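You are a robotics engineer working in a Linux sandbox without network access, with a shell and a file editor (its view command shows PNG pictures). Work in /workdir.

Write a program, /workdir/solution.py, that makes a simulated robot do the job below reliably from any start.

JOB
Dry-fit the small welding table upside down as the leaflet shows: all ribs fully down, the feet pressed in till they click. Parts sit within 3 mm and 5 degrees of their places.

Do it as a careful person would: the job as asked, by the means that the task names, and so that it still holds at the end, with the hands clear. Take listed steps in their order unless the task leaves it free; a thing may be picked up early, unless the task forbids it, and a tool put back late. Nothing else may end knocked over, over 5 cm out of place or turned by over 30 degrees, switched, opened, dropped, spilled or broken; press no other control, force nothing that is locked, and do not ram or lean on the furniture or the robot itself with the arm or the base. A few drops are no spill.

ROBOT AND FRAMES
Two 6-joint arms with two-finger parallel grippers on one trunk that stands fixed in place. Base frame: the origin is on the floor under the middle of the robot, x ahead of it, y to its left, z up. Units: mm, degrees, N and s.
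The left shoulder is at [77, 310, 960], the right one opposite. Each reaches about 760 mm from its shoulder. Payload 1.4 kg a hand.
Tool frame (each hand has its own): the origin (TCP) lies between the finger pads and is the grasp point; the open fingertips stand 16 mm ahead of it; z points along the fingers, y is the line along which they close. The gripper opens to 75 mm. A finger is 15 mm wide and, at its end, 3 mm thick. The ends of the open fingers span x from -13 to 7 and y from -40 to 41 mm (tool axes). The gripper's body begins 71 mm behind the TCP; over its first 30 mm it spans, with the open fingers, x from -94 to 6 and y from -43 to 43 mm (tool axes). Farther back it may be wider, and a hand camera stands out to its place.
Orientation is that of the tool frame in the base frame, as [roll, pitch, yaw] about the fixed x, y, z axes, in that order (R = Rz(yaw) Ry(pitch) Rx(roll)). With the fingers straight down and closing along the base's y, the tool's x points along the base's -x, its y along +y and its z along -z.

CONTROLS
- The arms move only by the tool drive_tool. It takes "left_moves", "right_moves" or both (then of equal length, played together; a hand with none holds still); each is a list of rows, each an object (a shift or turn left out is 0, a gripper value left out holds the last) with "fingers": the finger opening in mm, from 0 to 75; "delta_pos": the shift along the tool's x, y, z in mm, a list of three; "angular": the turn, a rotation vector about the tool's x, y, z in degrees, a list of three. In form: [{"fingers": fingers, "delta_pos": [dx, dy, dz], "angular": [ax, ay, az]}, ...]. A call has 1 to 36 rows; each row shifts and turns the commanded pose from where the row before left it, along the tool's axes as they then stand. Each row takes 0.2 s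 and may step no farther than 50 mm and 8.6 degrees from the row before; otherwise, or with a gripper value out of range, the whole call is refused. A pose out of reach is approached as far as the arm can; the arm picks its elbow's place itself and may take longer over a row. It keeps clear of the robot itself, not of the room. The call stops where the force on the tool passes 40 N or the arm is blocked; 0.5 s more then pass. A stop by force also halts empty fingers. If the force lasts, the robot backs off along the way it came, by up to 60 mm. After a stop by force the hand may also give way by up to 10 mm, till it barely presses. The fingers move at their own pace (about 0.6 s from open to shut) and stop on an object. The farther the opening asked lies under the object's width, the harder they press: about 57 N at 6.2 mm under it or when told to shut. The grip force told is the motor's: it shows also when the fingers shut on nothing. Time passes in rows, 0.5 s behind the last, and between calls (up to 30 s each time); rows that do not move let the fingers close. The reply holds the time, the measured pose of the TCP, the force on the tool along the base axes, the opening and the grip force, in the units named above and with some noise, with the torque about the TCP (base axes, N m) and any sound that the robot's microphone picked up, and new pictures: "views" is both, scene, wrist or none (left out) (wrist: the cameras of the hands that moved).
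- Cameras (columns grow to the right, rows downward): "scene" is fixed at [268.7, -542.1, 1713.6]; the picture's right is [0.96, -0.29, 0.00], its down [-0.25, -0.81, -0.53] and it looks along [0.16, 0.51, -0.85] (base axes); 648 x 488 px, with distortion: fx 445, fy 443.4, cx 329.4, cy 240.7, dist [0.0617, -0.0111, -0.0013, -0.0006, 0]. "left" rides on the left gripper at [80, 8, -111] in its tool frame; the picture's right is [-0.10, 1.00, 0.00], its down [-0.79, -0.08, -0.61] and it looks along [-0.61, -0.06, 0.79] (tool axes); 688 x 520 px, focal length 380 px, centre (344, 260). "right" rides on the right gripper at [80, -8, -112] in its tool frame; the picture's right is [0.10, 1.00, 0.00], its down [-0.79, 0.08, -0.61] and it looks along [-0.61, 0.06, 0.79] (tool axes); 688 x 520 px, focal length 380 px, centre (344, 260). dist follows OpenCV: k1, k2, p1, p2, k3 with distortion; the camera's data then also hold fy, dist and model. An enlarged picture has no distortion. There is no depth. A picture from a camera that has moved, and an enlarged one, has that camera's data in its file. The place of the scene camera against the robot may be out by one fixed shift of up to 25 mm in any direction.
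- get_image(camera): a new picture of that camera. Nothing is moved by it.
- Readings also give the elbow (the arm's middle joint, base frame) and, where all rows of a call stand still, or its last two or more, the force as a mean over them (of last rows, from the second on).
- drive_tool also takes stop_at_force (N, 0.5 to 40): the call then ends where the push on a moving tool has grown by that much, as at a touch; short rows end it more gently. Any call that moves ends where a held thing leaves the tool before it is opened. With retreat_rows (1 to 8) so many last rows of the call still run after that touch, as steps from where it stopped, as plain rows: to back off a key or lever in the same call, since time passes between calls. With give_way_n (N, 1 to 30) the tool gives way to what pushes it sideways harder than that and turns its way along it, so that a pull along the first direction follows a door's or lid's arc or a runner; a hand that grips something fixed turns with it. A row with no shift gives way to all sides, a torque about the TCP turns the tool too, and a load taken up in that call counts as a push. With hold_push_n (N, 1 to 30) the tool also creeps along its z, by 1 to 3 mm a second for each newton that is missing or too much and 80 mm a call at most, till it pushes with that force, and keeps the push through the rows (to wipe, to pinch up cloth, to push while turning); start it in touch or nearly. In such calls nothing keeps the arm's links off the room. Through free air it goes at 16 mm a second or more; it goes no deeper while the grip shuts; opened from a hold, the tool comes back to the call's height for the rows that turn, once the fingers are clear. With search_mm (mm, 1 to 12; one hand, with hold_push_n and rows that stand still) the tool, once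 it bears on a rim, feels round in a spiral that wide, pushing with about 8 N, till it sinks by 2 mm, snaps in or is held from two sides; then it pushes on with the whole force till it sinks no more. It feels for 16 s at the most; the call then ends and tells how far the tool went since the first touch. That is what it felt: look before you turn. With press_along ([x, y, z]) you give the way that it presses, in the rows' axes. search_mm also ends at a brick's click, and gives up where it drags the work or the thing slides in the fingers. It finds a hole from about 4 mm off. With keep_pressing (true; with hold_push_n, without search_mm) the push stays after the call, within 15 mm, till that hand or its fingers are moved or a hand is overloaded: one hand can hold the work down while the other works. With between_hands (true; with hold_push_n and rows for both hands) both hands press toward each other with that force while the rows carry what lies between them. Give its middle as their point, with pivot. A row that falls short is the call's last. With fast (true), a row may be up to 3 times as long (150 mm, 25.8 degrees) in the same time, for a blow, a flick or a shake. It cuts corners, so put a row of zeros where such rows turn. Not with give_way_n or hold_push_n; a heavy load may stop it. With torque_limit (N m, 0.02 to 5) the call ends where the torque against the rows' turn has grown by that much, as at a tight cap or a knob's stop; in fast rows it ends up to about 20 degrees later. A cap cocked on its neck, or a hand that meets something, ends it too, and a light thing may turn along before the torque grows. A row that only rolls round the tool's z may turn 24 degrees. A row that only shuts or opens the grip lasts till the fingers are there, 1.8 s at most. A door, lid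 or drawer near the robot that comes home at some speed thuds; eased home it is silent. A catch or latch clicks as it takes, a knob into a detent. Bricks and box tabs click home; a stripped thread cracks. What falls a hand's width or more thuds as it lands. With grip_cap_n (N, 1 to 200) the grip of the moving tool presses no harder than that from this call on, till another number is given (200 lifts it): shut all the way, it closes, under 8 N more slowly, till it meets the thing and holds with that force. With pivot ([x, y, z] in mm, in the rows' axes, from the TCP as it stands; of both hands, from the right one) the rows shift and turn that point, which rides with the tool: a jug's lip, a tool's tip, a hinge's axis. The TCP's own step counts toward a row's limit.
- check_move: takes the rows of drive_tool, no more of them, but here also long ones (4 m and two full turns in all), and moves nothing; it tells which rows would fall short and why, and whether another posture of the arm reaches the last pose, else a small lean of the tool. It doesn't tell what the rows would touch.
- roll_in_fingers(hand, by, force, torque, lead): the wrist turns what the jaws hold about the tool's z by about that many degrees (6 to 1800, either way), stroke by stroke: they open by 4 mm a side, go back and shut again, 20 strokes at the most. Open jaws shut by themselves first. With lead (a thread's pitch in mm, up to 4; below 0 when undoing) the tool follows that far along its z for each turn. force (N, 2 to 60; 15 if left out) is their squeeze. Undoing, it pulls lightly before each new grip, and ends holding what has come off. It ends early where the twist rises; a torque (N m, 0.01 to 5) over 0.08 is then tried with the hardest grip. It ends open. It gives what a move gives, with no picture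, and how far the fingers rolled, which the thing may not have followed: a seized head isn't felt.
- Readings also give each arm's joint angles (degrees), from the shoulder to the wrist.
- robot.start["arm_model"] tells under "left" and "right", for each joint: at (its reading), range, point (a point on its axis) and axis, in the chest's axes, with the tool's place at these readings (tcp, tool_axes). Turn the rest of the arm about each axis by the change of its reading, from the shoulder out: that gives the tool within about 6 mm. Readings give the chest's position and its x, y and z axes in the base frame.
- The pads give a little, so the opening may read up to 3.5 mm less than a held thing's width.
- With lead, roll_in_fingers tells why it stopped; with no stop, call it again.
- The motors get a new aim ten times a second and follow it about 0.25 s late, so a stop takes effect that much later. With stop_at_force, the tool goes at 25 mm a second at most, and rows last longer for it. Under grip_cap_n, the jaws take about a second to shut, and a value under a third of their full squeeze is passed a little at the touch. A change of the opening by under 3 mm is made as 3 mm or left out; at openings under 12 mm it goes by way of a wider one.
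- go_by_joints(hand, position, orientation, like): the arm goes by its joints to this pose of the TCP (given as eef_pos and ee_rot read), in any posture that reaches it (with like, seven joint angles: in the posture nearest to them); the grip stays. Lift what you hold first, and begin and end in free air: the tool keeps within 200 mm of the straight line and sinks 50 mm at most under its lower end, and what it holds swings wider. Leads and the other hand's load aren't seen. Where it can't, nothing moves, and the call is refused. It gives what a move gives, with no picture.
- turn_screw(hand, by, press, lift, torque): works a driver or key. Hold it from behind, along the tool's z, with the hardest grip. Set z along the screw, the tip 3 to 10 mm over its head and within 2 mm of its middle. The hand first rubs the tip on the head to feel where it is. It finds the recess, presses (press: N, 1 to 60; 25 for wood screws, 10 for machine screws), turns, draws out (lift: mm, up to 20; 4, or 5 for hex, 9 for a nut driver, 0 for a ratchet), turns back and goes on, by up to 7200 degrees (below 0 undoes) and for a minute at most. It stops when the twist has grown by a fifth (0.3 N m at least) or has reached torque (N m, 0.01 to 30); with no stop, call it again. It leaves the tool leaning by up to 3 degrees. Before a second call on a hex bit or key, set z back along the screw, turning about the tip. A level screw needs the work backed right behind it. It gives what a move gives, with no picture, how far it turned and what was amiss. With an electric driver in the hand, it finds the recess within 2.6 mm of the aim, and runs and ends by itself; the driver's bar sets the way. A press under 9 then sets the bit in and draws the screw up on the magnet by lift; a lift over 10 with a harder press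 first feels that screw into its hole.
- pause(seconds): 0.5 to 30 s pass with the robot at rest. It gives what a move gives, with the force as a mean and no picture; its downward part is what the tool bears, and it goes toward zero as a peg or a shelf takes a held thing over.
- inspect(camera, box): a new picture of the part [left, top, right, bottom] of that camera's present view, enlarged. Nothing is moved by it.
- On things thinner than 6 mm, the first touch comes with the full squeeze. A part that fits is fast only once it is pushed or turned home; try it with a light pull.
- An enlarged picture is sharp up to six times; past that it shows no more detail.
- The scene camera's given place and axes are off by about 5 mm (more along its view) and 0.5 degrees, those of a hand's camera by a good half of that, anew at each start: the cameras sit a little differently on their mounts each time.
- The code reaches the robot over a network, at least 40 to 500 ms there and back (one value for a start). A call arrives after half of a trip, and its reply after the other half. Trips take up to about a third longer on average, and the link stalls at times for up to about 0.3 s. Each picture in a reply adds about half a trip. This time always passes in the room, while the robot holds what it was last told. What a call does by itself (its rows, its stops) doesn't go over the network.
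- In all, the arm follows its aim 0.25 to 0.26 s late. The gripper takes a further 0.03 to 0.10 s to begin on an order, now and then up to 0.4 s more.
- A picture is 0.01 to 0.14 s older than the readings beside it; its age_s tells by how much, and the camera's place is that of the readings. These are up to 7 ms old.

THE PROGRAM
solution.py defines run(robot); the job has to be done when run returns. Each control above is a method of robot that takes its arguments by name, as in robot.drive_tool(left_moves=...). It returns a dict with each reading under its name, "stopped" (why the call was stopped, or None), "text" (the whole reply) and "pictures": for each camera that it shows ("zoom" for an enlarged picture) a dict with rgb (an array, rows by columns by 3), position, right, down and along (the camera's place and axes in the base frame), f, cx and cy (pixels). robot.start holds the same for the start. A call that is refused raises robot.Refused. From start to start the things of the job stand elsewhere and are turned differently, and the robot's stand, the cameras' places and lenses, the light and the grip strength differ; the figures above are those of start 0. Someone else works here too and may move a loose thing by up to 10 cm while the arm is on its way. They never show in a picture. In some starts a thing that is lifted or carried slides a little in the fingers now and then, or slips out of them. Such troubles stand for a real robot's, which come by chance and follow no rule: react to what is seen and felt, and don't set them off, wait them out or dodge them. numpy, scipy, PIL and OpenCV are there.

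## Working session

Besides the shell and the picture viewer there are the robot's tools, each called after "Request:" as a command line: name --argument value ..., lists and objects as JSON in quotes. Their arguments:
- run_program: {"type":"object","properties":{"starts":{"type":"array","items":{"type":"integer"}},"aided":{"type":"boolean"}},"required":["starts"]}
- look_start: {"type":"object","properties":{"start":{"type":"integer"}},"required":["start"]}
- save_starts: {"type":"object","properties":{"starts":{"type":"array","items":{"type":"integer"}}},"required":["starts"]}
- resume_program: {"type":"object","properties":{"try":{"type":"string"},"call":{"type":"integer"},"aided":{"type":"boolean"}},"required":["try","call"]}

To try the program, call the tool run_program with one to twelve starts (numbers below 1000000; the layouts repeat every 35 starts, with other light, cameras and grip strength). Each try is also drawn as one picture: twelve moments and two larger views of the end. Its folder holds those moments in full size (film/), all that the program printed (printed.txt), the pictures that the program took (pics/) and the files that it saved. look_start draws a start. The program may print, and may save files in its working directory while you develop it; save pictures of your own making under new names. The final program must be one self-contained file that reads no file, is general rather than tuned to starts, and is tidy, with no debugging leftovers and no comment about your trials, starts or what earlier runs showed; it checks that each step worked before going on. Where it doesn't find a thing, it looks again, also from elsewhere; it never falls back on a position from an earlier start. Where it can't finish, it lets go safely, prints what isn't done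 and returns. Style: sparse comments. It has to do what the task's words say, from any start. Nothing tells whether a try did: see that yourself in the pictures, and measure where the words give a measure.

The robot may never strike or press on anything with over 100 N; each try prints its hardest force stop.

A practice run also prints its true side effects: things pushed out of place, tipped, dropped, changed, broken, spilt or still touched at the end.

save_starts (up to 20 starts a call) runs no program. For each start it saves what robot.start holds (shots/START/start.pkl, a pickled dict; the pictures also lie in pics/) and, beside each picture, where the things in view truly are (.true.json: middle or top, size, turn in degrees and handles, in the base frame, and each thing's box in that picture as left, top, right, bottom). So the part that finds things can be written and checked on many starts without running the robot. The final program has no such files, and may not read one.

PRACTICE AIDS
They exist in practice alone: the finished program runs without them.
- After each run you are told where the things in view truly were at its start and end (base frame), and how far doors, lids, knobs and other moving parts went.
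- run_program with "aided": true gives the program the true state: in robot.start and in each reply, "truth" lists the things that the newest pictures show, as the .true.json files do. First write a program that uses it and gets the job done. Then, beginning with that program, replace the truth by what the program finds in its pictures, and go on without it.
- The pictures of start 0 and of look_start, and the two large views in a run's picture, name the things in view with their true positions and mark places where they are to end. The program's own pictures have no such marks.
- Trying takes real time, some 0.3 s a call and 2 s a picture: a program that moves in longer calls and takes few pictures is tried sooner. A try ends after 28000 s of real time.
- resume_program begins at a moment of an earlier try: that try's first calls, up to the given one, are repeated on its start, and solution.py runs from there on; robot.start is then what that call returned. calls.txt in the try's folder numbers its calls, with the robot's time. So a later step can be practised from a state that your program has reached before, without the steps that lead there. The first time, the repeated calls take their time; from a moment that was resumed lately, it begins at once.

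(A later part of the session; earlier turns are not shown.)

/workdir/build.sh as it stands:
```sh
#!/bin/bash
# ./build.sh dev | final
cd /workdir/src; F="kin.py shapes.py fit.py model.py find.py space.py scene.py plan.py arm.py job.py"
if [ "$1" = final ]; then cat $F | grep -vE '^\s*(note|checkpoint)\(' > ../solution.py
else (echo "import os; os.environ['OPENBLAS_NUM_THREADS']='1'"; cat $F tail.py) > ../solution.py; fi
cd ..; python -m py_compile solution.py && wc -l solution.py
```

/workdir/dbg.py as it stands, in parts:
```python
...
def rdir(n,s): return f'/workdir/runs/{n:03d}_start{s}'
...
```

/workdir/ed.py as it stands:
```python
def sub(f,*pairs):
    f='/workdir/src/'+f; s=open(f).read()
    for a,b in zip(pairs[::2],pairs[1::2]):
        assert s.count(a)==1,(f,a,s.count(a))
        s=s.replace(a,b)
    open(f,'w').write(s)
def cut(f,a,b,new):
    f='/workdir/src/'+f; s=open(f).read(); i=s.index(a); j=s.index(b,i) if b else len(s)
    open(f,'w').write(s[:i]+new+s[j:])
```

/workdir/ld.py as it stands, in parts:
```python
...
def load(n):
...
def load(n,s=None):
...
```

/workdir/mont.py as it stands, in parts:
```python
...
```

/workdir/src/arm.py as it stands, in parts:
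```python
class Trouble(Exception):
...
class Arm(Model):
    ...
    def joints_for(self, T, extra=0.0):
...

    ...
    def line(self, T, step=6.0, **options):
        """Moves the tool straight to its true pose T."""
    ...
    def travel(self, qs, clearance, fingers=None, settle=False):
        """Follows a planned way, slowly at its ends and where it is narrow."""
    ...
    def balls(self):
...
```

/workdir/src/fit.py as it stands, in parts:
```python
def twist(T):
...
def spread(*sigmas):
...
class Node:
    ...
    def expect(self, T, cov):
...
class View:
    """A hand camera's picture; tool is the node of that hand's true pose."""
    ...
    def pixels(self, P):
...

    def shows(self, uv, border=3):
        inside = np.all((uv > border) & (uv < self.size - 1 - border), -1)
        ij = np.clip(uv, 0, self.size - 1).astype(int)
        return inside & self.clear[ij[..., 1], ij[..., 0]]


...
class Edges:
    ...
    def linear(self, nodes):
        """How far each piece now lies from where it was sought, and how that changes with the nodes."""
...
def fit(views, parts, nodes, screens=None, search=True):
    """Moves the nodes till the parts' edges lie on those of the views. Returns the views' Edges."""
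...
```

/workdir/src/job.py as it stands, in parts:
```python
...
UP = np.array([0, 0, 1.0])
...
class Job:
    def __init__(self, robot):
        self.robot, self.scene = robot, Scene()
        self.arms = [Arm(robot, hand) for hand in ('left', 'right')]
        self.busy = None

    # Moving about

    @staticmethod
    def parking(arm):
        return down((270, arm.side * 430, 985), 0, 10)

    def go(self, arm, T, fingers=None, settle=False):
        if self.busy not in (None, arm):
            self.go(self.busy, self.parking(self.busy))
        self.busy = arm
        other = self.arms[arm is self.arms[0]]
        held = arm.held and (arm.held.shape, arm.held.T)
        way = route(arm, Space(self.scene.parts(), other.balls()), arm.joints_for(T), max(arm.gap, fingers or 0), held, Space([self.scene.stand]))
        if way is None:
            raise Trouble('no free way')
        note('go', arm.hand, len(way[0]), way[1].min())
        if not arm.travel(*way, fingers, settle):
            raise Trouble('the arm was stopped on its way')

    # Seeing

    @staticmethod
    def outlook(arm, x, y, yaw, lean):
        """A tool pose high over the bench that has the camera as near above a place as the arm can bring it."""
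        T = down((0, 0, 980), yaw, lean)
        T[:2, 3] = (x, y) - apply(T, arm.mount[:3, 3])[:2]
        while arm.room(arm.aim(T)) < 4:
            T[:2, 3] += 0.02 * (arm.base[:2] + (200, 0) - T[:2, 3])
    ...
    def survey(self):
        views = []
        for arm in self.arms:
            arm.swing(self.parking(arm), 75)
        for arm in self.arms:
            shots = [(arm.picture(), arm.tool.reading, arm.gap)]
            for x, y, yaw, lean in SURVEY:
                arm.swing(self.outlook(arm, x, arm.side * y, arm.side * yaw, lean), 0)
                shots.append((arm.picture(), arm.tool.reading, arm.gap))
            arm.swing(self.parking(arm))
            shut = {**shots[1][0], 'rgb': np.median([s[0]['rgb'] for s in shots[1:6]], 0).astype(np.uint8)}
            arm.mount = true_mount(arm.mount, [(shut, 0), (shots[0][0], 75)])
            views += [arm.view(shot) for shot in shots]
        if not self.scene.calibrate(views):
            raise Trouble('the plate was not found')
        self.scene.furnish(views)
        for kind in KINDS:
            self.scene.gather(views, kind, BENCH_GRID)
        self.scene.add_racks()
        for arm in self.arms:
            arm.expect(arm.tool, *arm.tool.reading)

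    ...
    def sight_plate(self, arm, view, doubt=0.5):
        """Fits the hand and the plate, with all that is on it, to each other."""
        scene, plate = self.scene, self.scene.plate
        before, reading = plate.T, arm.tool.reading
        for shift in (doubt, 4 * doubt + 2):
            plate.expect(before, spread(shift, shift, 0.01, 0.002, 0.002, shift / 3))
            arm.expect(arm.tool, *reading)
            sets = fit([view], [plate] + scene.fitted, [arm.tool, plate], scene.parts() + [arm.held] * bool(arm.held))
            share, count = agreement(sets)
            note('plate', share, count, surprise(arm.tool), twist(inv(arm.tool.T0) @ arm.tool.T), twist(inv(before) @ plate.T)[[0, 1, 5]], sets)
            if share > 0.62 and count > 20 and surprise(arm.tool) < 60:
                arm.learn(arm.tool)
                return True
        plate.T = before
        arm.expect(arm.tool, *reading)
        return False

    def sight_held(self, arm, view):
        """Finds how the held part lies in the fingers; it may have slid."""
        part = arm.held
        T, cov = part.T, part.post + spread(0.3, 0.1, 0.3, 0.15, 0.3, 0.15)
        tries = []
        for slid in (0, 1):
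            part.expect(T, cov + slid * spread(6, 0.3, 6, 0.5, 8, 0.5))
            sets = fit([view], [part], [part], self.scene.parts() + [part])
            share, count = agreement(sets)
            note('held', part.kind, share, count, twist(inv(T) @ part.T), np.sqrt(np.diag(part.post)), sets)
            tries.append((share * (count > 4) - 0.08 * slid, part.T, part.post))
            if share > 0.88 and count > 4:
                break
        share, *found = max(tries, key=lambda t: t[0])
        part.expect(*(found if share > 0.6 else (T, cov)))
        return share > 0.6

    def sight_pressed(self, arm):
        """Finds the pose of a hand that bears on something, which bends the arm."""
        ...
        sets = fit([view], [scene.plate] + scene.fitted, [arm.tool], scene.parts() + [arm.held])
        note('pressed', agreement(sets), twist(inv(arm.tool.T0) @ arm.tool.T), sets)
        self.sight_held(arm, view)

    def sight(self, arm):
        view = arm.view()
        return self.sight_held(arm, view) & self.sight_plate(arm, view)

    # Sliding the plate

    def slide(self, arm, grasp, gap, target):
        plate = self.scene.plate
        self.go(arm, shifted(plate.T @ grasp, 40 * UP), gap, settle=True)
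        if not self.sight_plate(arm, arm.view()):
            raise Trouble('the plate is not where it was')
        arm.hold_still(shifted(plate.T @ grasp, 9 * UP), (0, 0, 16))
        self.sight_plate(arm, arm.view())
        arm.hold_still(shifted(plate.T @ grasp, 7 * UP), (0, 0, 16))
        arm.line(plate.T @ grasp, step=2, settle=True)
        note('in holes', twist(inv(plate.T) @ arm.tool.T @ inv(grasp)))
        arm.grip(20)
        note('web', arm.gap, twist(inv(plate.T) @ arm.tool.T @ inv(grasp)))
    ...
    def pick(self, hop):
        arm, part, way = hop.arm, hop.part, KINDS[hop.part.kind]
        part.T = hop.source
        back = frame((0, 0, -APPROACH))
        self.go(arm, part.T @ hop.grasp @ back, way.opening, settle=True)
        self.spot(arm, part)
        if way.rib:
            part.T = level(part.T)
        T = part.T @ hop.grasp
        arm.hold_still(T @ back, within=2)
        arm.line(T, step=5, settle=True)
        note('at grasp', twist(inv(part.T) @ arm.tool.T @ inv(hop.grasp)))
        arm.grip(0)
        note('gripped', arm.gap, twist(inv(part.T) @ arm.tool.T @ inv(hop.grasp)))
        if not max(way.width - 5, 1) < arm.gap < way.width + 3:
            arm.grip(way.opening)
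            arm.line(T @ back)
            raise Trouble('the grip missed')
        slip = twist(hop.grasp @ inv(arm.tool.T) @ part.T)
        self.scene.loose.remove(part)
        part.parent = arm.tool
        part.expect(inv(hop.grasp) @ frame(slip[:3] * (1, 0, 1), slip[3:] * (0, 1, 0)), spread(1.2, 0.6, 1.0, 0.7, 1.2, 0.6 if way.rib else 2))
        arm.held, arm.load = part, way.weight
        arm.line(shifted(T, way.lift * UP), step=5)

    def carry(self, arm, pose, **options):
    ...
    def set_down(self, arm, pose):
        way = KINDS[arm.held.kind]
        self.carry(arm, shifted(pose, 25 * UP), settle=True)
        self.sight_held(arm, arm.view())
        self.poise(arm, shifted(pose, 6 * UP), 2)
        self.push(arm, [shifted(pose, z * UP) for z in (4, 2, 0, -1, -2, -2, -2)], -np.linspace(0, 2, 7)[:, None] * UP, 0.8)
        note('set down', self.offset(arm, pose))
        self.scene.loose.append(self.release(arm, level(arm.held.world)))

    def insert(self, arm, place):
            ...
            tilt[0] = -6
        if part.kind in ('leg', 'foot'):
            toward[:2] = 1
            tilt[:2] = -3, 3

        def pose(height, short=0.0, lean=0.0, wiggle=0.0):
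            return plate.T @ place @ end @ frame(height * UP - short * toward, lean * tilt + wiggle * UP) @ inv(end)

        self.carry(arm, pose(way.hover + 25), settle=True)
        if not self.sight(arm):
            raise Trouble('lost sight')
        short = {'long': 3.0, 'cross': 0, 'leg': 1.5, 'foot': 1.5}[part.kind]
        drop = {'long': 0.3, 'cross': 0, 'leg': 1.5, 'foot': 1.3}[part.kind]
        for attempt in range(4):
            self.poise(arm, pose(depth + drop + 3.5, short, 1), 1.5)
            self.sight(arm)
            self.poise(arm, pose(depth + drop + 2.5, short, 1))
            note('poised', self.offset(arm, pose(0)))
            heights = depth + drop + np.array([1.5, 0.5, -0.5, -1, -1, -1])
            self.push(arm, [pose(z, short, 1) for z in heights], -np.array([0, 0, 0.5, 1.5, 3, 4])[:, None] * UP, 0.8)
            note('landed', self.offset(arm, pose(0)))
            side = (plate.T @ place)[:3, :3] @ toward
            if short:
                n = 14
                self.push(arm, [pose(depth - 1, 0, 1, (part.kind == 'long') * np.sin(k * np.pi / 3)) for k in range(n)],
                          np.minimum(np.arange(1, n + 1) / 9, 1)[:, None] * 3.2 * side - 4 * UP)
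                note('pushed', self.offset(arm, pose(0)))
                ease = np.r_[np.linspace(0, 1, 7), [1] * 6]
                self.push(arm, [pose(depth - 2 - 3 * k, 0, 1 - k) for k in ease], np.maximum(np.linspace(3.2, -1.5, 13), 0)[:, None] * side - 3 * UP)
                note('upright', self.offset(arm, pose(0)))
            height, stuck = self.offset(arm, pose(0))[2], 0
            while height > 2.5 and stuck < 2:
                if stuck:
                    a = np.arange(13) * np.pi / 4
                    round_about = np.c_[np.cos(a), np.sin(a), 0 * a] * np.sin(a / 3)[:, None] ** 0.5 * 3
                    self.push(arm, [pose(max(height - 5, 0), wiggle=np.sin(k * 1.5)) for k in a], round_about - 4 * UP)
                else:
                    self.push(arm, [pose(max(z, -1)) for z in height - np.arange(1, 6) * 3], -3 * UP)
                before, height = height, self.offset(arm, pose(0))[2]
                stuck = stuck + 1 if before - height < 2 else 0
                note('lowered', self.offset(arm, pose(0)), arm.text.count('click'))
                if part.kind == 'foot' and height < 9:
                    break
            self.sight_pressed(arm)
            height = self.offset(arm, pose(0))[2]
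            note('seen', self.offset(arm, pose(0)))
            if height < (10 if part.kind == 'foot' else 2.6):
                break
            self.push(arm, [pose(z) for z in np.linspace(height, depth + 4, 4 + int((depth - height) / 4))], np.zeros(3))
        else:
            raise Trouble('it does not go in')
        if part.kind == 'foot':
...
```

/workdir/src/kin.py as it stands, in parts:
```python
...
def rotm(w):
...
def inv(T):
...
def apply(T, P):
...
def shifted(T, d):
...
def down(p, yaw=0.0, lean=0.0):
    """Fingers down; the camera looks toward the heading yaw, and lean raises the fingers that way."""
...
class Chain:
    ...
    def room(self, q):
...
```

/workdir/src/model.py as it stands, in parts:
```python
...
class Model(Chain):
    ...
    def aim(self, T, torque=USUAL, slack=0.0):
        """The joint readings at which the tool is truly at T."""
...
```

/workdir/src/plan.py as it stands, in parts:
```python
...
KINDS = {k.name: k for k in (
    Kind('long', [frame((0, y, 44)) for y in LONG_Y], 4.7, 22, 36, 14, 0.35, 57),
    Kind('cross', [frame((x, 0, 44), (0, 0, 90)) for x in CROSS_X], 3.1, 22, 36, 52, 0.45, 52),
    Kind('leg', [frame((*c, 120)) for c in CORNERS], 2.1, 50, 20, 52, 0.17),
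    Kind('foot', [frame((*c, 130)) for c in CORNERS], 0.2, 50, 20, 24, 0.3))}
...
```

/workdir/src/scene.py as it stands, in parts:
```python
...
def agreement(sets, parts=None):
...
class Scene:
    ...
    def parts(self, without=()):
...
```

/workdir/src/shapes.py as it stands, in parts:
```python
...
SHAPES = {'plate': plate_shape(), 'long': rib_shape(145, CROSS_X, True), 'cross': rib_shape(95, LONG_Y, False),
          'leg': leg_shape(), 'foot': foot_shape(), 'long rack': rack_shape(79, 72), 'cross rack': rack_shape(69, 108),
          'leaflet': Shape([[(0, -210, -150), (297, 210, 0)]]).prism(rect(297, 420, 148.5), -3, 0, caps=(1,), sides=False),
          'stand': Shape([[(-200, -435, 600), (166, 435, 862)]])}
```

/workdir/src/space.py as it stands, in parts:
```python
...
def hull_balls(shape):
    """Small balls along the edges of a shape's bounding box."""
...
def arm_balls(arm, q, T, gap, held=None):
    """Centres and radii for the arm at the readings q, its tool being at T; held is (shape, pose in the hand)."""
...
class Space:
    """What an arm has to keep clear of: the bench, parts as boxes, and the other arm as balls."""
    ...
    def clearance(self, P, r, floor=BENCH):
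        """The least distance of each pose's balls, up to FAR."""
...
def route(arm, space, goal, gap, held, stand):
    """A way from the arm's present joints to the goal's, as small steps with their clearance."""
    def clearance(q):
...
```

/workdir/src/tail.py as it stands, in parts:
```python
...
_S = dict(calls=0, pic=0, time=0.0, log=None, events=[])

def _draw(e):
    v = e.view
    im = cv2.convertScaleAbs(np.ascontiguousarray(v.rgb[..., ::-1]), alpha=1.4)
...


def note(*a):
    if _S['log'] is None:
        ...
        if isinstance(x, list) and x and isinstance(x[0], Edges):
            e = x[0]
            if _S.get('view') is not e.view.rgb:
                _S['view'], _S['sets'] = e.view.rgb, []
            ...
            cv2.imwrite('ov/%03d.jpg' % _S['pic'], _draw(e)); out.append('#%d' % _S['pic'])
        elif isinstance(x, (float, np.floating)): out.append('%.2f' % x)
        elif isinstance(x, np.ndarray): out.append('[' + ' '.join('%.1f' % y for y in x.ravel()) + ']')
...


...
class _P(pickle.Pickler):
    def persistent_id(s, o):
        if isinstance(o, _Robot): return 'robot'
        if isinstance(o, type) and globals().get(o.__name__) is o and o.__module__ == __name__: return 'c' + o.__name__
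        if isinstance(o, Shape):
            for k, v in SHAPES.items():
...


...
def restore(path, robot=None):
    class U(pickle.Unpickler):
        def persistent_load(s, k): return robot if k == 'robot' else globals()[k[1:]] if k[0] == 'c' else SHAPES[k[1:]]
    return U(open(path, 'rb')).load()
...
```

```bash
cd /workdir; awk '$1>=105 && $1<=135' runs/017_start25/log.txt | cut -c1-150; echo; awk '$1>=157 && $1<=165' runs/017_start18/log.txt | cut -c1-150
```

```text
105 245   still [-1.3 0.2 -1.5] [-0.7 2.9 -0.6 2.5 -1.4 -0.6] [0.1 3.4 -1.5 -1.5 1.1 1.4]
106 250 at grasp [-0.9 0.6 -0.3 0.0 0.0 -0.0]
107 251 gripped 4.60 [-0.8 0.5 -0.3 0.0 0.0 0.1]
108 253 go left 40 24.63
110 259 held long 0.85 27.00 [0.2 -0.3 -0.9 -0.8 -0.7 -0.1] [0.6 0.2 0.8 0.4 1.0 0.2] #34
110 259 held long 0.90 21.00 [1.6 -0.2 -2.3 -0.7 -1.4 -0.4] [1.4 0.2 4.4 0.7 4.6 0.2] #34
110 259 plate 0.97 315.14 1.80 [-0.9 -0.2 -0.4 0.2 -0.1 -0.0] [0.2 0.1 0.0] #34
111 264   still [7.3 -8.2 9.2] [0.6 -7.7 -5.8 -9.4 3.4 -0.1] [0.4 2.1 -1.3 -2.6 1.7 1.7]
112 267   still [2.9 -5.4 7.2] [-1.6 -6.7 -4.0 -1.8 0.7 -3.3] [0.1 5.5 1.3 1.6 0.2 1.7]
113 270   still [2.6 0.2 3.2] [3.1 -5.2 2.8 -3.8 2.4 4.5] [0.9 8.5 3.2 2.4 -0.1 3.2]
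114 273   still [1.0 0.3 -0.3] [1.0 3.1 -5.3 3.6 -0.1 0.7] [-0.5 10.9 1.9 4.1 -1.2 1.2]
115 273 held long 0.86 43.61 [0.5 -0.1 0.0 0.0 0.2 -0.1] [0.6 0.1 0.9 0.1 1.0 0.1] #35
115 273 held long 0.96 26.00 [-3.6 0.5 2.6 0.4 5.5 -0.1] [1.1 0.2 2.0 0.4 2.1 0.2] #35
115 273 plate 0.95 183.51 0.70 [0.4 -0.4 0.1 0.0 0.0 0.1] [-0.1 -0.2 0.0] #35
116 277   still [0.2 -3.9 6.7] [-0.6 -6.8 -2.8 2.5 5.8 0.2] [-1.0 9.5 4.3 2.5 -1.2 0.9]
117 280   still [1.4 -4.1 6.5] [0.3 -5.9 -3.7 1.2 5.7 -0.6] [-0.7 12.5 5.5 1.3 -3.8 0.8]
118 283   still [1.9 -4.1 6.4] [-0.5 -5.6 -4.2 1.1 2.7 -1.1] [-0.8 15.2 7.2 0.8 -6.4 1.0]
119 286   still [2.4 -4.7 5.8] [-0.7 -4.7 -4.1 -1.3 2.5 -2.0] [-0.6 17.7 9.1 0.3 -7.6 1.5]
120 289   still [2.6 -4.3 5.2] [0.4 -5.7 -0.4 -5.1 3.8 -2.8] [-0.2 19.8 10.9 0.9 -8.7 2.4]
120 289 poised [3.2 -6.9 13.4 -7.0 -0.7 0.1]
121 291 landed [3.5 -7.9 11.0 -7.1 -0.6 0.1]
122 294 pushed [2.6 1.3 7.4 -5.9 -0.4 1.0]
123 298 upright [1.4 7.2 7.2 1.6 -0.3 -0.0]
124 299 lowered [1.3 7.1 7.3 1.6 -0.3 -0.0] 0
125 303 lowered [5.7 -0.3 6.9 0.5 -1.3 -0.1] 0
126 303 pressed 0.96 236.88 [-1.0 0.4 -1.4 0.1 -0.2 0.1] #36
126 303 held long 0.76 21.00 [0.5 0.0 -0.5 -0.1 -0.4 0.0] [1.0 0.2 2.0 0.4 2.0 0.2] #36
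126 303 held long 0.83 23.98 [2.5 -0.4 -2.8 -0.3 -3.0 0.4] [1.8 0.2 4.1 0.3 5.1 0.3] #36
126 303 seen [7.3 -0.1 8.0 0.4 -1.9 -0.2]
128 308   still [5.3 2.3 -1.4] [-0.6 3.0 -2.8 -3.0 -15.9 2.1] [-0.4 22.4 11.1 3.2 -10.4 3.6]
129 311   still [5.2 0.8 -1.8] [0.9 3.1 -1.2 -7.4 -9.0 2.6] [-0.2 21.0 12.3 4.6 -3.2 2.7]
130 314   still [1.8 -1.6 -1.1] [-2.0 2.1 -1.3 -4.8 -5.3 -1.8] [-0.6 19.7 12.9 7.9 0.8 1.6]
131 317   still [1.9 -0.5 -0.7] [0.1 -0.3 2.5 -6.8 -2.5 0.1] [0.3 18.7 13.4 10.0 3.2 2.4]
132 320   still [0.2 -0.3 -0.1] [0.4 2.5 -4.5 3.5 1.3 0.0] [0.3 18.8 12.3 13.1 4.3 2.3]
133 320 held long 0.90 21.00 [0.3 0.0 -0.1 0.0 -0.1 -0.0] [0.9 0.2 1.9 0.3 1.9 0.2] #37
133 320 plate 0.96 189.87 3.16 [-1.1 0.4 -0.4 -0.0 -0.2 -0.0] [0.2 0.3 -0.0] #37
134 323   still [1.6 -0.5 0.7] [1.0 -1.8 2.2 -4.7 0.4 0.7] [0.1 17.7 14.3 11.5 3.7 2.3]
135 326   still [0.4 0.0 1.1] [0.0 -0.1 -2.9 3.3 -0.9 -0.0] [-0.4 18.5 13.3 13.7 3.5 2.0]
135 326 poised [0.4 -2.9 9.3 -5.9 -0.0 0.0]

157 393   still [0.6 -0.2 1.3] [0.2 -0.3 -2.8 2.5 -0.6 0.6] [0.4 9.1 3.3 15.5 -4.7 4.0]
157 393 poised [0.6 -3.3 9.5 -6.0 -0.1 -0.0]
158 395 landed [-0.4 -0.9 2.8 -5.8 -0.1 0.0]
159 398 pushed [-0.7 -1.2 1.4 -6.1 0.3 0.1]
160 402 upright [-1.0 -0.3 0.8 -0.1 0.0 0.1]
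161 402 pressed 0.76 177.20 [-0.9 0.2 -1.0 -0.2 0.5 -0.1] #38
161 402 held long 0.82 28.49 [-0.1 0.0 0.0 0.1 -0.2 -0.1] [0.6 0.2 0.9 0.2 0.9 0.1] #38
161 402 held long 0.84 25.80 [3.9 0.0 0.9 0.0 -0.9 -0.0] [1.5 0.3 3.4 0.2 3.1 0.2] #38
161 402 seen [-0.5 0.1 1.9 0.2 0.3 0.1]
162 405 letting go [0.7 -0.5 -0.2 -0.1 -0.1 0.1]
165 411 plate 0.83 228.05 3.29 [0.1 1.2 0.6 -0.2 -0.1 0.1] [0.0 -0.3 0.1] #39
165 411 check 0.94 86.50 [0.0 8.2 -0.1 -9.9 -0.1 -0.1] #39
165 411 HOP long left True 1.50 [484.5 276.5 797.6] [369.7 12.7 790.0] [-0.9 -10.0]
165 411 go left 47 3.69
```

```bash
cd /workdir; d=runs/017_start18/ov; e=runs/017_start25/ov; python mont.py v/m.png 2 1.0 $d/038.jpg $d/039.jpg $e/034.jpg $e/035.jpg
```

```text
(no output)
```

View /workdir/v/m.png

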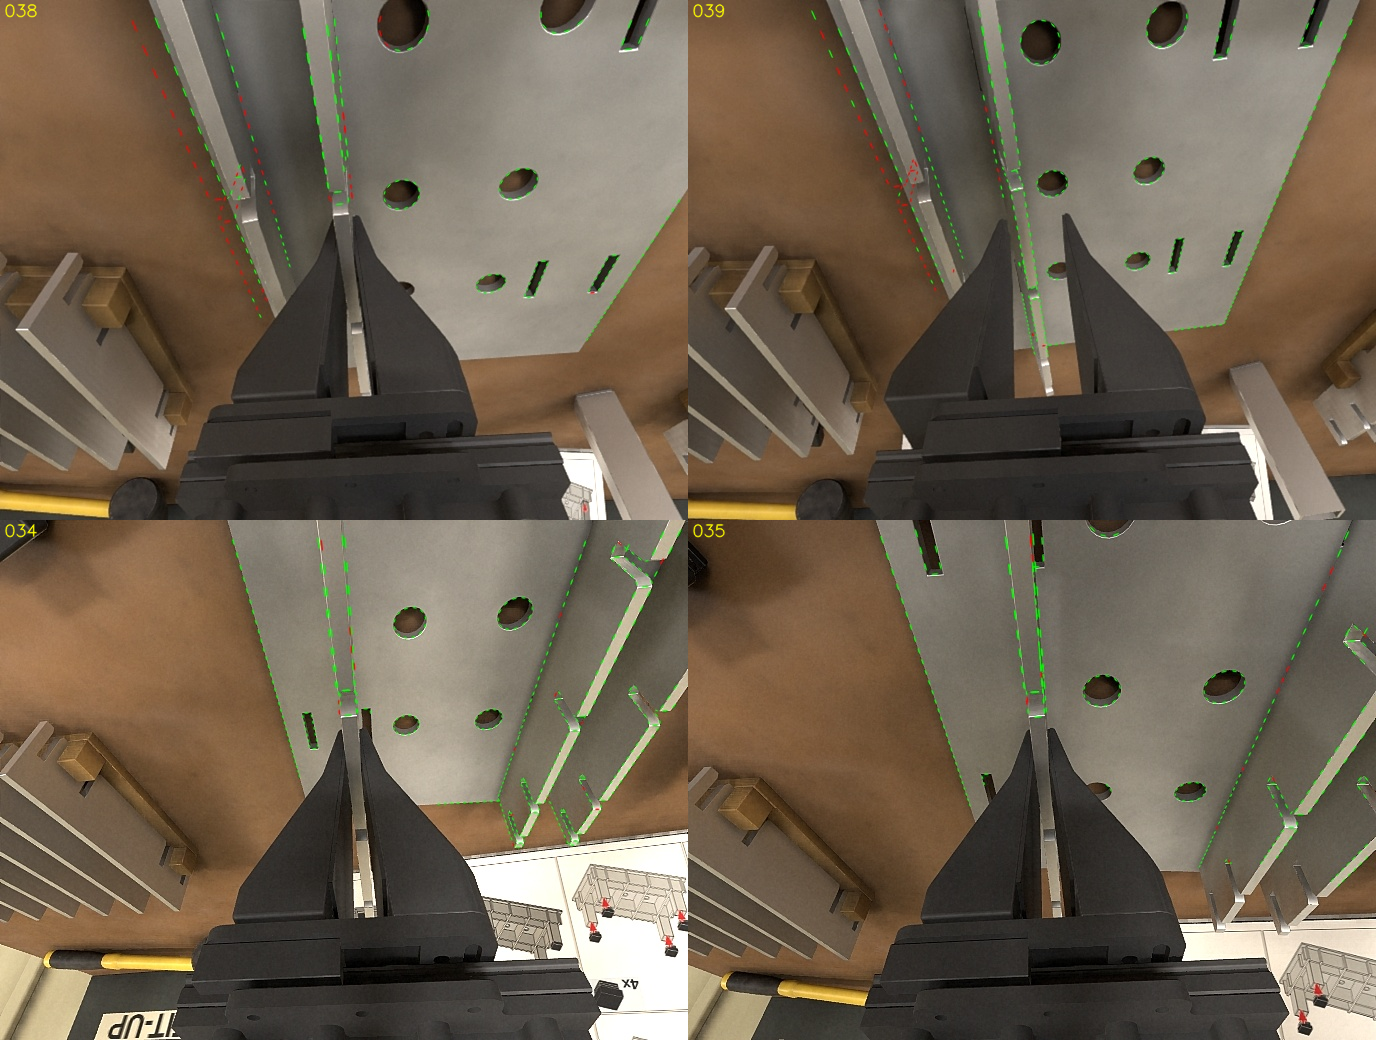

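```bash
cd /workdir; head -3 runs/017_start18/calls.txt; sed -n 160,168p runs/017_start18/calls.txt | cut -c1-200; cat > solution.py <<'EOF'
import cv2, numpy as np
def run(robot):
    ims=[]
    def pic(): ims.append(robot.get_image(camera='left')['pictures']['left']['rgb'][60:400,240:440,::-1])
    pic()
    for f in (9,14,22):
        r=robot.drive_tool(left_moves=[{'fingers':f},{}]); print(r['left_finger_gap'],r['left_eef_pos'],r['left_ee_rot']); pic()
    robot.pause(seconds=5); pic()
    robot.pause(seconds=15); pic()
    cv2.imwrite('seq.png',np.hstack(ims))
EOF
```

```text
1 0.8 s go_by_joints
2 1.7 s go_by_joints
3 4.6 s drive_tool
160 401.6 s drive_tool
161 401.7 s get_image
162 405.0 s drive_tool
163 406.2 s drive_tool
164 411.1 s drive_tool
165 411.2 s get_image
166 417.6 s drive_tool
167 417.8 s get_image
168 421.6 s drive_tool
```

Request:
resume_program --try "017_start18" --call 162

```text
start 18: the program ran to its end; ended at 432 s after 11 calls; force stops 0; side effects: none; picture: runs/018_start18/film.png
truly, at the start (base frame, mm): slotted table plate middle [481.0, -38.0, 743.0], turned 10.0 degrees; long tabbed rib middle [489.0, 347.0, 773.0], turned 3.0 degrees; long tabbed rib middle [492.0, 311.0, 773.0], turned 3.0 degrees; long tabbed rib middle [494.0, 275.0, 773.0], turned 3.0 degrees; long tabbed rib middle [496.0, 239.0, 773.0], turned 3.0 degrees; short cross rib middle [515.0, -205.0, 770.0], turned 1.0 degrees; short cross rib middle [515.0, -241.0, 770.0], turned 1.0 degrees; short cross rib middle [516.0, -277.0, 770.0], turned 1.0 degrees; short cross rib middle [517.0, -313.0, 770.0], turned 1.0 degrees; short cross rib middle [517.0, -349.0, 770.0], turned 1.0 degrees; short cross rib middle [518.0,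 -385.0, 770.0], turned 1.0 degrees; square tube leg middle [594.0, 155.0, 800.0], turned 25.0 degrees; square tube leg middle [539.0, 425.0, 800.0], turned 158.0 degrees; square tube leg middle [269.0, 258.0, 800.0], turned 172.0 degrees; square tube leg middle [394.0, 480.0, 800.0], turned -154.0 degrees; push-in foot middle [648.0, -264.0, 752.0], turned -101.0 degrees
truly, at the end (base frame, mm): slotted table plate middle [376.0, -29.0, 743.0], turned 9.0 degrees; long tabbed rib middle [389.0, -109.0, 765.0], turned 9.0 degrees; long tabbed rib middle [383.0, -74.0, 765.0], turned 9.0 degrees; long tabbed rib middle [494.0, 275.0, 773.0], turned 3.0 degrees; long tabbed rib middle [496.0, 239.0, 773.0], turned 3.0 degrees; short cross rib middle [515.0, -205.0, 770.0], turned 1.0 degrees; short cross rib middle [515.0, -241.0, 770.0], turned 1.0 degrees; short cross rib middle [516.0, -277.0, 770.0], turned 1.0 degrees; short cross rib middle [517.0, -313.0, 770.0], turned 1.0 degrees; short cross rib middle [517.0, -349.0, 770.0], turned 1.0 degrees; short cross rib middle [518.0, -385.0, 770.0], turned 1.0 degrees; square tube leg middle [594.0, 155.0, 800.0], turned 25.0 degrees; square tube leg middle [539.0, 425.0, 800.0], turned 158.0 degrees; square tube leg middle [269.0, 258.0, 800.0], turned 172.0 degrees; square tube leg middle [394.0, 480.0, 800.0], turned -154.0 degrees; push-in foot middle [648.0, -264.0, 752.0], turned -101.0 degrees
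9.5 [369.7, -91.5, 784.3] [-175.6, 8.8, -170.6]
14.5 [369.2, -90.6, 784.2] [-175.9, 8.7, -170.6]
22.6 [367.3, -88.3, 783.4] [-176.5, 8.3, -171.0]
```

View /workdir/runs/018_start18/seq.png

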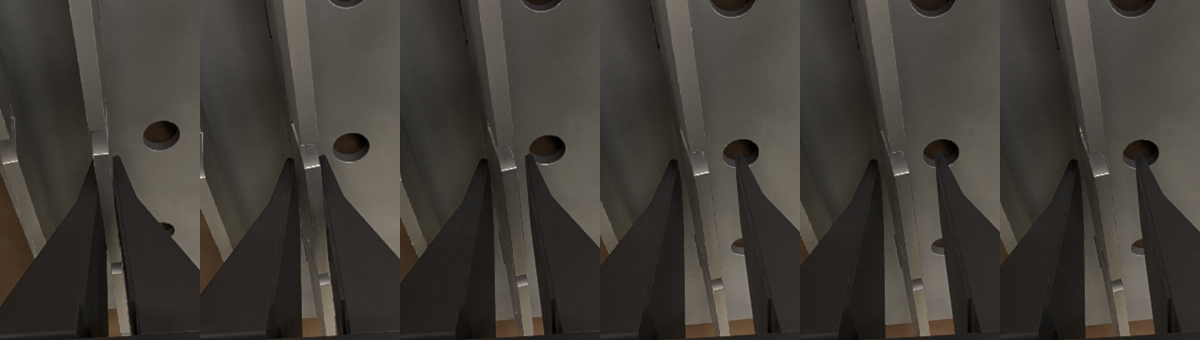

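```bash
cd /workdir; python - <<'EOF'
from dbg import *
E=pickle.load(open(rdir(17,18)+'/events.pkl','rb'))
for e in E[22:]: print(e['pic'],e['hand'][0],'q-sent',e['q']-e['sent'],'trim',e['trim'],'eff',e['effort'],e['force'])
EOF
```

```text
23 r q-sent [-0.13 -0.16  0.02  0.12 -0.21 -0.2 ] trim [0. 0. 0. 0. 0. 0.] eff [0. 0. 0. 0. 0. 0.] [ 0.4  0.6 -0.6]
24 r q-sent [-0.06  0.24 -0.18  0.23 -0.18  0.23] trim [ 0.04 -0.19  0.09 -0.2   0.09 -0.17] eff [0. 0. 0. 0. 0. 0.] [-0.7 -0.5  0.5]
25 r q-sent [ 0.01 -0.06  0.27 -0.16 -0.02 -0.21] trim [ 0.06 -0.24  0.13 -0.05  0.1  -0.02] eff [0. 0. 0. 0. 0. 0.] [ 0.1 -0.3 -0.2]
26 l q-sent [ 0.1   0.27 -0.17  0.03 -0.03 -0.1 ] trim [0. 0. 0. 0. 0. 0.] eff [0. 0. 0. 0. 0. 0.] [-0.7 -0.4  0.4]
27 l q-sent [ 0.04  0.8   1.28 -0.36  0.15 -0.02] trim [-0.03  0.13 -0.21  0.14 -0.06 -0.02] eff [ 0.03 -2.48 -1.41 -0.22 -0.05 -0.02] [ 0.8 -0.7 -0.7]
28 l q-sent [-0.01  0.83 -0.04  0.77 -0.01  0.07] trim [ 0.04  1.08  0.65  1.4  -0.03  0.17] eff [ 0.03 -2.49 -1.47 -0.33 -0.   -0.05] [-0.7 -1.1 -1.8]
29 l q-sent [ 0.1  -1.67 -0.37 -1.62 -0.64  0.11] trim [ 0.12  1.32  0.59  1.98 -0.14  0.26] eff [ 0.   -0.36 -0.2  -0.02 -0.01 -0.  ] [ 0.4 -1.   3.2]
30 l q-sent [-0.13  0.88  0.56 -0.35  0.36 -0.01] trim [ 0.12  1.18  0.58  2.12 -0.16  0.26] eff [ 0.03 -2.48 -1.47 -0.34 -0.03 -0.05] [ 1.5 -0.6 -1.6]
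31 l q-sent [-0.33 -0.51 -0.92 -4.33 -0.52 -1.31] trim [ 0.06  1.08  0.25  2.09 -0.05  0.24] eff [ 0.   -0.36 -0.2  -0.03 -0.02  0.  ] [ 1.  -4.   2.4]
32 l q-sent [-0.19  0.8   0.37  0.19  0.16 -0.06] trim [0.13 1.21 0.57 1.93 0.05 0.28] eff [ 0.03 -2.48 -1.48 -0.34 -0.04 -0.04] [ 0.4 -0.4 -1.6]
33 l q-sent [ 0.04  0.16 -1.39  0.2   0.13 -0.17] trim [0.03 0.91 0.8  1.8  0.22 0.35] eff [ 0.01 -0.89 -0.5  -0.08 -0.03 -0.01] [ 1.9 -1.1  2.1]
34 l q-sent [-0.   -0.31  0.87 -1.19  0.1  -0.16] trim [0.03 0.91 0.8  1.8  0.22 0.35] eff [0. 0. 0. 0. 0. 0.] [-0.3 -0.3  0.6]
35 l q-sent [-0.1   0.2   0.26 -0.47  0.04 -0.07] trim [0.03 0.91 0.8  1.8  0.22 0.35] eff [0. 0. 0. 0. 0. 0.] [-0.2 -0.7  0.4]
36 l q-sent [-0.06  0.7   0.62 -0.11 -0.1  -0.22] trim [ 0.07  0.05 -0.21  0.58 -0.07  0.14] eff [ 0.03 -2.31 -1.29 -0.12  0.08 -0.02] [-0.2 -0.4 -1.2]
37 l q-sent [-0.07  0.7   0.45 -0.06 -0.21 -0.01] trim [ 0.08  0.97  0.51  1.25 -0.48  0.31] eff [ 0.02 -2.31 -1.34 -0.22  0.13 -0.04] [ 1.3 -1.2 -2. ]
38 l q-sent [-0.13 -0.47  0.12 -1.35  0.33 -0.51] trim [ 0.03  0.93  0.46  1.44 -0.44  0.37] eff [ 0.01 -0.83 -0.45 -0.03  0.03 -0.01] [ 0.6 -1.5 -1.3]
39 l q-sent [-0.08  0.13  0.7  -0.58  0.06 -0.05] trim [ 0.03  0.93  0.46  1.44 -0.44  0.37] eff [0. 0. 0. 0. 0. 0.] [ 0.3  0.2 -0.1]
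40 l q-sent [-0.1  -0.13  0.66 -0.41  0.02 -0.2 ] trim [ 0.03  0.93  0.46  1.44 -0.44  0.37] eff [0. 0. 0. 0. 0. 0.] [-0.3  0.1 -0.1]
41 l q-sent [-0.09  0.61  0.59 -0.21 -0.15 -0.16] trim [ 0.05  0.11 -0.66  0.55 -0.11  0.08] eff [ 0.02 -1.92 -1.2  -0.12  0.08 -0.02] [ 1.7 -0.6 -1.5]
```

```bash
cd /workdir; python - <<'EOF'
from ed import *
sub('plan.py',"4.7, 22","1.65, 22","3.1, 22","1.05, 22","2.1, 50","0.7, 50","0.2, 50","0.15, 50")
sub('fit.py',"""    def shows(self""",'''    def cover(self, centres, radii):
        """Blanks out some balls."""
        P, mask = apply(inv(self.camera), centres), np.zeros(self.clear.shape, np.uint8)
        for uv, p, r in zip(self.pixels(P), P, radii):
            if p[2] > r + 10:
                cv2.circle(mask, np.clip(uv, -5000, 5000).astype(int), int((r + 2) * self.f * np.linalg.norm(p) / p[2] ** 2) + 2, 1, -1)
        self.clear &= mask == 0

    def shows(self''')
cut('job.py',"    @staticmethod\n    def parking","    # Seeing",'''    def other(self, arm):
        return self.arms[arm is self.arms[0]]

    @staticmethod
    def parking(arm):
        return down((270, arm.side * 430, 985), 0, 10)

    def way_to(self, arm, T, fingers):
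        held = arm.held and (arm.held.shape, arm.held.T)
        space = Space(self.scene.parts(), self.other(arm).balls())
        return route(arm, space, arm.joints_for(T), max(arm.gap, fingers or 0), held, Space([self.scene.stand]))

    def go(self, arm, T, fingers=None, settle=False):
        way = self.way_to(arm, T, fingers)
        if way is None:
            raise Trouble('no free way')
        note('go', arm.hand, len(way[0]), way[1].min())
        arm.trim = np.zeros(6)
        if not arm.travel(*way, fingers, settle):
            raise Trouble('the arm was stopped on its way')

    def make_room(self, arm, poses):
        """Parks the other arm if it is at work, or near any of these tool poses."""
        other, poses = self.other(arm), np.array(poses)
        near = Space([], other.balls()).clearance(*arm_balls(arm, arm.aim(poses), poses, 50), 0).min() < 39
        if near or other is self.busy:
            self.go(other, self.parking(other), 0)
        self.busy = arm

    def watch(self, arm, pose):
        """Has the other arm look at a place from the side."""
        holder, arm = arm, self.other(arm)
        centre, view = self.scene.plate.T[:3, 3], arm.sample
        poses = np.array([down(centre + rotm((0, 0, arm.side * bearing)) @ (away, 0, up), arm.side * bearing + 180 + aside, lean)
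                          for bearing in range(70, 151, 16) for away in (260, 310) for up in (190, 240)
                          for aside in (-30, 0, 30) for lean in (0, 15, 30)])
        poses = np.vstack([poses[arm.room(arm.aim(poses)) > 8], arm.tool.T[None]])
        T = shifted(pose @ inv(holder.held.T), 50 * UP)
        space = Space(self.scene.parts(), arm_balls(holder, holder.aim(T), T, 50, (holder.held.shape, holder.held.T)))
        P, r = arm_balls(arm, arm.aim(poses), poses, 0)
        free = np.minimum(space.clearance(P, r), Space([self.scene.stand]).clearance(P[:, :-10], r[:-10]) + 15) > 35
        cameras = poses @ arm.mount
        points = np.vstack([apply(pose, hull_balls(holder.held.shape)[::4, :3]) + z * UP for z in (0, 70)] + [apply(self.scene.plate.T, SHAPES['plate'].pieces[::8, :3])])
        seen = view.shows(view.pixels(apply(np.linalg.inv(cameras), points)), 12).mean(1)
        ray = pose[:3, 3] - cameras[:, :3, 3]
        side_on = np.abs(ray @ pose[:3, 1]) / np.linalg.norm(ray, axis=1) * KINDS[holder.held.kind].rib
        score = np.where(free, 3 * seen + side_on - np.linalg.norm(ray, axis=1) / 600, -9)
        score[-1] += 0.25
        note('watch', score.max(), seen[score.argmax()], side_on[score.argmax()], poses[score.argmax(), :3, 3])
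        if free.any() and score.argmax() < len(poses) - 1:
            self.go(arm, poses[score.argmax()], 0, settle=True)

''')
sub('job.py',"""            views += [arm.view(shot) for shot in shots]
""","""            views += [arm.view(shot) for shot in shots]
            arm.sample = views[-1]
""","scene.parts() + [arm.held] * bool(arm.held))","self.screens())",
"""        self.go(arm, shifted(plate.T @ grasp, 40 * UP), gap, settle=True)
""","""        self.make_room(arm, [plate.T @ grasp, target @ grasp])
        self.go(arm, shifted(plate.T @ grasp, 40 * UP), gap, settle=True)
""","""        self.go(arm, part.T @ hop.grasp @ back, way""","""        self.make_room(arm, [part.T @ hop.grasp] + [hop.target @ hop.grasp] * (not hop.final))
        self.go(arm, part.T @ hop.grasp @ back, way""",
"self.sight_held(arm, arm.view())\n        self.poise","self.sight_held(arm, [arm.view()])\n        self.poise",
"""        self.carry(arm, pose(way.hover + 25), settle=True)
""","""        self.watch(arm, pose(0))
        self.carry(arm, pose(way.hover + 25), settle=True)
""","self.sight_pressed(arm)","self.sight(arm, pressed=True)",
"        self.go(self.busy, self.parking(self.busy))\n","        for arm in (self.busy, self.other(self.busy)):\n            self.go(arm, self.parking(arm))\n",
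"* 3.2 * side - 4 * UP","* 2.6 * side - 3 * UP","np.linspace(3.2, -1.5, 13), 0)[:, None] * side - 3 * UP","np.linspace(2.6, -1.3, 13), 0)[:, None] * side - 2.5 * UP",
"[0, 0, 0.5, 1.5, 3, 4]","[0, 0, 0.5, 1.5, 2.5, 3]","** 0.5 * 3\n","** 0.5 * 2.5\n","round_about - 4 * UP","round_about - 3 * UP")
cut('job.py',"    def sight_held(","    # Sliding",'''    def screens(self):
        return self.scene.parts() + [a.held for a in self.arms if a.held]

    def sight_held(self, arm, views):
        """Finds how the held part lies in the fingers; it may have slid."""
        part = arm.held
        T, cov = part.T, part.post + spread(0.6, 0.2, 0.6, 0.3, 0.6, 0.2)
        tries = []
        for slid in (0, 1):
            part.expect(T, cov + slid * spread(6, 0.3, 6, 0.5, 7, 0.5))
            sets = fit(views, [part], [part], self.screens())
            share, count = agreement(sets)
            note('held', part.kind, share, count, twist(inv(T) @ part.T), np.sqrt(np.diag(part.post)), sets)
            tries.append((share * (count > 4) - 0.05 * slid, part.T, part.post))
            if share > 0.85 and count > 4:
                break
        share, *found = max(tries, key=lambda t: t[0])
        part.expect(*(found if share > 0.6 else (T, cov)))
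        return share > 0.6

    def sight(self, arm, pressed=False):
        """Finds the hand and what it holds against the plate, with the other hand's camera too."""
        scene, other = self.scene, self.other(arm)
        views = [arm.view(), other.view()]
        views[1].cover(*arm_balls(arm, arm.q, arm.tool.T, arm.gap))
        aside = self.sight_plate(other, views[1])
        if pressed:
            arm.tool.expect(arm.tool.T, arm.tool.cov + spread(2, 2, 2, 0.5, 0.5, 0.5))
            sets = fit(views[:1], [scene.plate] + scene.fitted, [arm.tool], self.screens())
            note('pressed', agreement(sets), twist(inv(arm.tool.T0) @ arm.tool.T), sets)
        elif not self.sight_plate(arm, views[0]) and not aside:
            return False
        return self.sight_held(arm, views[:1 + aside])

''')
cut('tail.py',"def _draw(e)","def note",'''def _draw(v):
    im = cv2.convertScaleAbs(np.ascontiguousarray(v.rgb[..., ::-1]), alpha=1.4)
    cv2.drawContours(im, cv2.findContours((~v.clear).astype(np.uint8), cv2.RETR_LIST, cv2.CHAIN_APPROX_SIMPLE)[0], -1, (255, 128, 0), 1)
    for e in v.drawn:
        for uv, a, g in zip(*e):
            cv2.line(im, tuple(np.round((uv - a * .2) * 16).astype(int)), tuple(np.round((uv + a * .2) * 16).astype(int)), (0, 255, 0) if g else (0, 0, 255), 1, cv2.LINE_AA, 4)
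    return im


_view = View.__init__


def _init(v, *a):
    _view(v, *a); v.drawn, v.number = [], _S['pic']


View.__init__ = _init


''')
cut('tail.py',"            e = x[0]\n","        elif isinstance(x, (float",'''            for e in x:
                if len(e.uv):
                    t = e.linear([])[0]
                    e.view.drawn.append((e.uv + e.normal * t[:, None], e.along, ((np.abs(e.peak - t[:, None]) < 1.2) & (e.strength > .2)).any(1)))
                cv2.imwrite('ov/%03d.jpg' % e.view.number, _draw(e.view)); out.append('#%d' % e.view.number)
''')
sub('tail.py',"        if isinstance(o, _Robot): return 'robot'\n","        if isinstance(o, _Robot): return 'robot'\n        if isinstance(o, np.ndarray) and o.shape == (520, 688, 3): return 'x'\n","return robot if k == 'robot' else","return robot if k == 'robot' else None if k == 'x' else")
EOF
./build.sh dev; cat > L <<'EOF'
#!/bin/bash
# L run start [pattern] [tail]
grep -E "${3:-HOP|landed|pushed|upright|seen|check|lowered|poised|press |REPLY|CRASH|Trouble|END}" /workdir/runs/$(printf %03d $1)_start$2/log.txt | cut -c1-${W:-110} | tail -${4:-40}
EOF
chmod +x L
```

```text
1695 solution.py
```

Request:
run_program --starts '[25,18]'

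```text
start 25: the program ran to its end; ended at 723 s after 325 calls; force stops 0; side effects: none; picture: runs/019_start25/film.png
truly, at the start (base frame, mm): slotted table plate middle [396.0, 1.0, 743.0], turned -10.0 degrees; long tabbed rib middle [437.0, 278.0, 773.0], turned -6.0 degrees; long tabbed rib middle [434.0, 242.0, 773.0], turned -6.0 degrees; long tabbed rib middle [430.0, 207.0, 773.0], turned -6.0 degrees; long tabbed rib middle [426.0, 171.0, 773.0], turned -6.0 degrees; short cross rib middle [488.0, -256.0, 770.0], turned -6.0 degrees; short cross rib middle [484.0, -292.0, 770.0], turned -6.0 degrees; short cross rib middle [481.0, -328.0, 770.0], turned -6.0 degrees; short cross rib middle [477.0, -364.0, 770.0], turned -6.0 degrees; short cross rib middle [474.0, -400.0, 770.0], turned -6.0 degrees; short cross rib middle [470.0, -436.0, 770.0], turned -6.0 degrees; square tube leg middle [336.0, 386.0, 800.0], turned 89.0 degrees; square tube leg middle [252.0, 397.0, 800.0], turned 62.0 degrees; square tube leg middle [436.0, 402.0, 800.0], turned -97.0 degrees; square tube leg middle [230.0, 310.0, 800.0], turned 15.0 degrees; push-in foot middle [284.0, -533.0, 752.0], turned -20.0 degrees
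truly, at the end (base frame, mm): slotted table plate middle [395.0, 1.0, 743.0], turned -10.0 degrees; long tabbed rib middle [410.0, 85.0, 765.0], turned -10.0 degrees; long tabbed rib middle [404.0, 49.0, 765.0], turned -10.0 degrees; long tabbed rib middle [380.0, -83.0, 765.0], turned -10.0 degrees; long tabbed rib middle [387.0, -47.0, 765.0], turned -10.0 degrees; short cross rib middle [262.0, 24.0, 768.0], turned 80.0 degrees; short cross rib middle [298.0, 18.0, 768.0], turned 80.0 degrees; short cross rib middle [428.0, -5.0, 768.0], turned 80.0 degrees; short cross rib middle [493.0, -17.0, 768.0], turned 80.0 degrees; short cross rib middle [363.0, 7.0, 768.0], turned 80.0 degrees; short cross rib middle [528.0, -23.0, 768.0], turned 80.0 degrees; square tube leg middle [336.0, 386.0, 800.0], turned 89.0 degrees; square tube leg middle [252.0, 397.0, 800.0], turned 62.0 degrees; square tube leg middle [436.0, 402.0, 800.0], turned -97.0 degrees; square tube leg middle [230.0, 310.0, 800.0], turned 15.0 degrees; push-in foot middle [284.0, -533.0, 752.0], turned -20.0 degrees
   raise Trouble('not there')
<run_path>.Trouble: not there

start 18: the program ran to its end; ended at 140 s after 63 calls; force stops 0; side effects: none; picture: runs/019_start18/film.png
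truly, at the start (base frame, mm): slotted table plate middle [481.0, -38.0, 743.0], turned 10.0 degrees; long tabbed rib middle [489.0, 347.0, 773.0], turned 3.0 degrees; long tabbed rib middle [492.0, 311.0, 773.0], turned 3.0 degrees; long tabbed rib middle [494.0, 275.0, 773.0], turned 3.0 degrees; long tabbed rib middle [496.0, 239.0, 773.0], turned 3.0 degrees; short cross rib middle [515.0, -205.0, 770.0], turned 1.0 degrees; short cross rib middle [515.0, -241.0, 770.0], turned 1.0 degrees; short cross rib middle [516.0, -277.0, 770.0], turned 1.0 degrees; short cross rib middle [517.0, -313.0, 770.0], turned 1.0 degrees; short cross rib middle [517.0, -349.0, 770.0], turned 1.0 degrees; short cross rib middle [518.0, -385.0, 770.0], turned 1.0 degrees; square tube leg middle [594.0, 155.0, 800.0], turned 25.0 degrees; square tube leg middle [539.0, 425.0, 800.0], turned 158.0 degrees; square tube leg middle [269.0, 258.0, 800.0], turned 172.0 degrees; square tube leg middle [394.0, 480.0, 800.0], turned -154.0 degrees; push-in foot middle [648.0, -264.0, 752.0], turned -101.0 degrees
truly, at the end (base frame, mm): slotted table plate middle [481.0, -38.0, 743.0], turned 10.0 degrees; long tabbed rib middle [489.0, 347.0, 773.0], turned 3.0 degrees; long tabbed rib middle [492.0, 311.0, 773.0], turned 3.0 degrees; long tabbed rib middle [494.0, 275.0, 773.0], turned 3.0 degrees; long tabbed rib middle [496.0, 239.0, 773.0], turned 3.0 degrees; short cross rib middle [515.0, -205.0, 770.0], turned 1.0 degrees; short cross rib middle [515.0, -241.0, 770.0], turned 1.0 degrees; short cross rib middle [516.0, -277.0, 770.0], turned 1.0 degrees; short cross rib middle [517.0, -313.0, 770.0], turned 1.0 degrees; short cross rib middle [517.0, -349.0, 770.0], turned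 1.0 degrees; short cross rib middle [518.0, -385.0, 770.0], turned 1.0 degrees; square tube leg middle [594.0, 155.0, 800.0], turned 25.0 degrees; square tube leg middle [539.0, 425.0, 800.0], turned 158.0 degrees; square tube leg middle [269.0, 258.0, 800.0], turned 172.0 degrees; square tube leg middle [394.0, 480.0, 800.0], turned -154.0 degrees; push-in foot middle [648.0, -264.0, 752.0], turned -101.0 degrees
he holes')
<run_path>.Trouble: the fingers missed the holes
```

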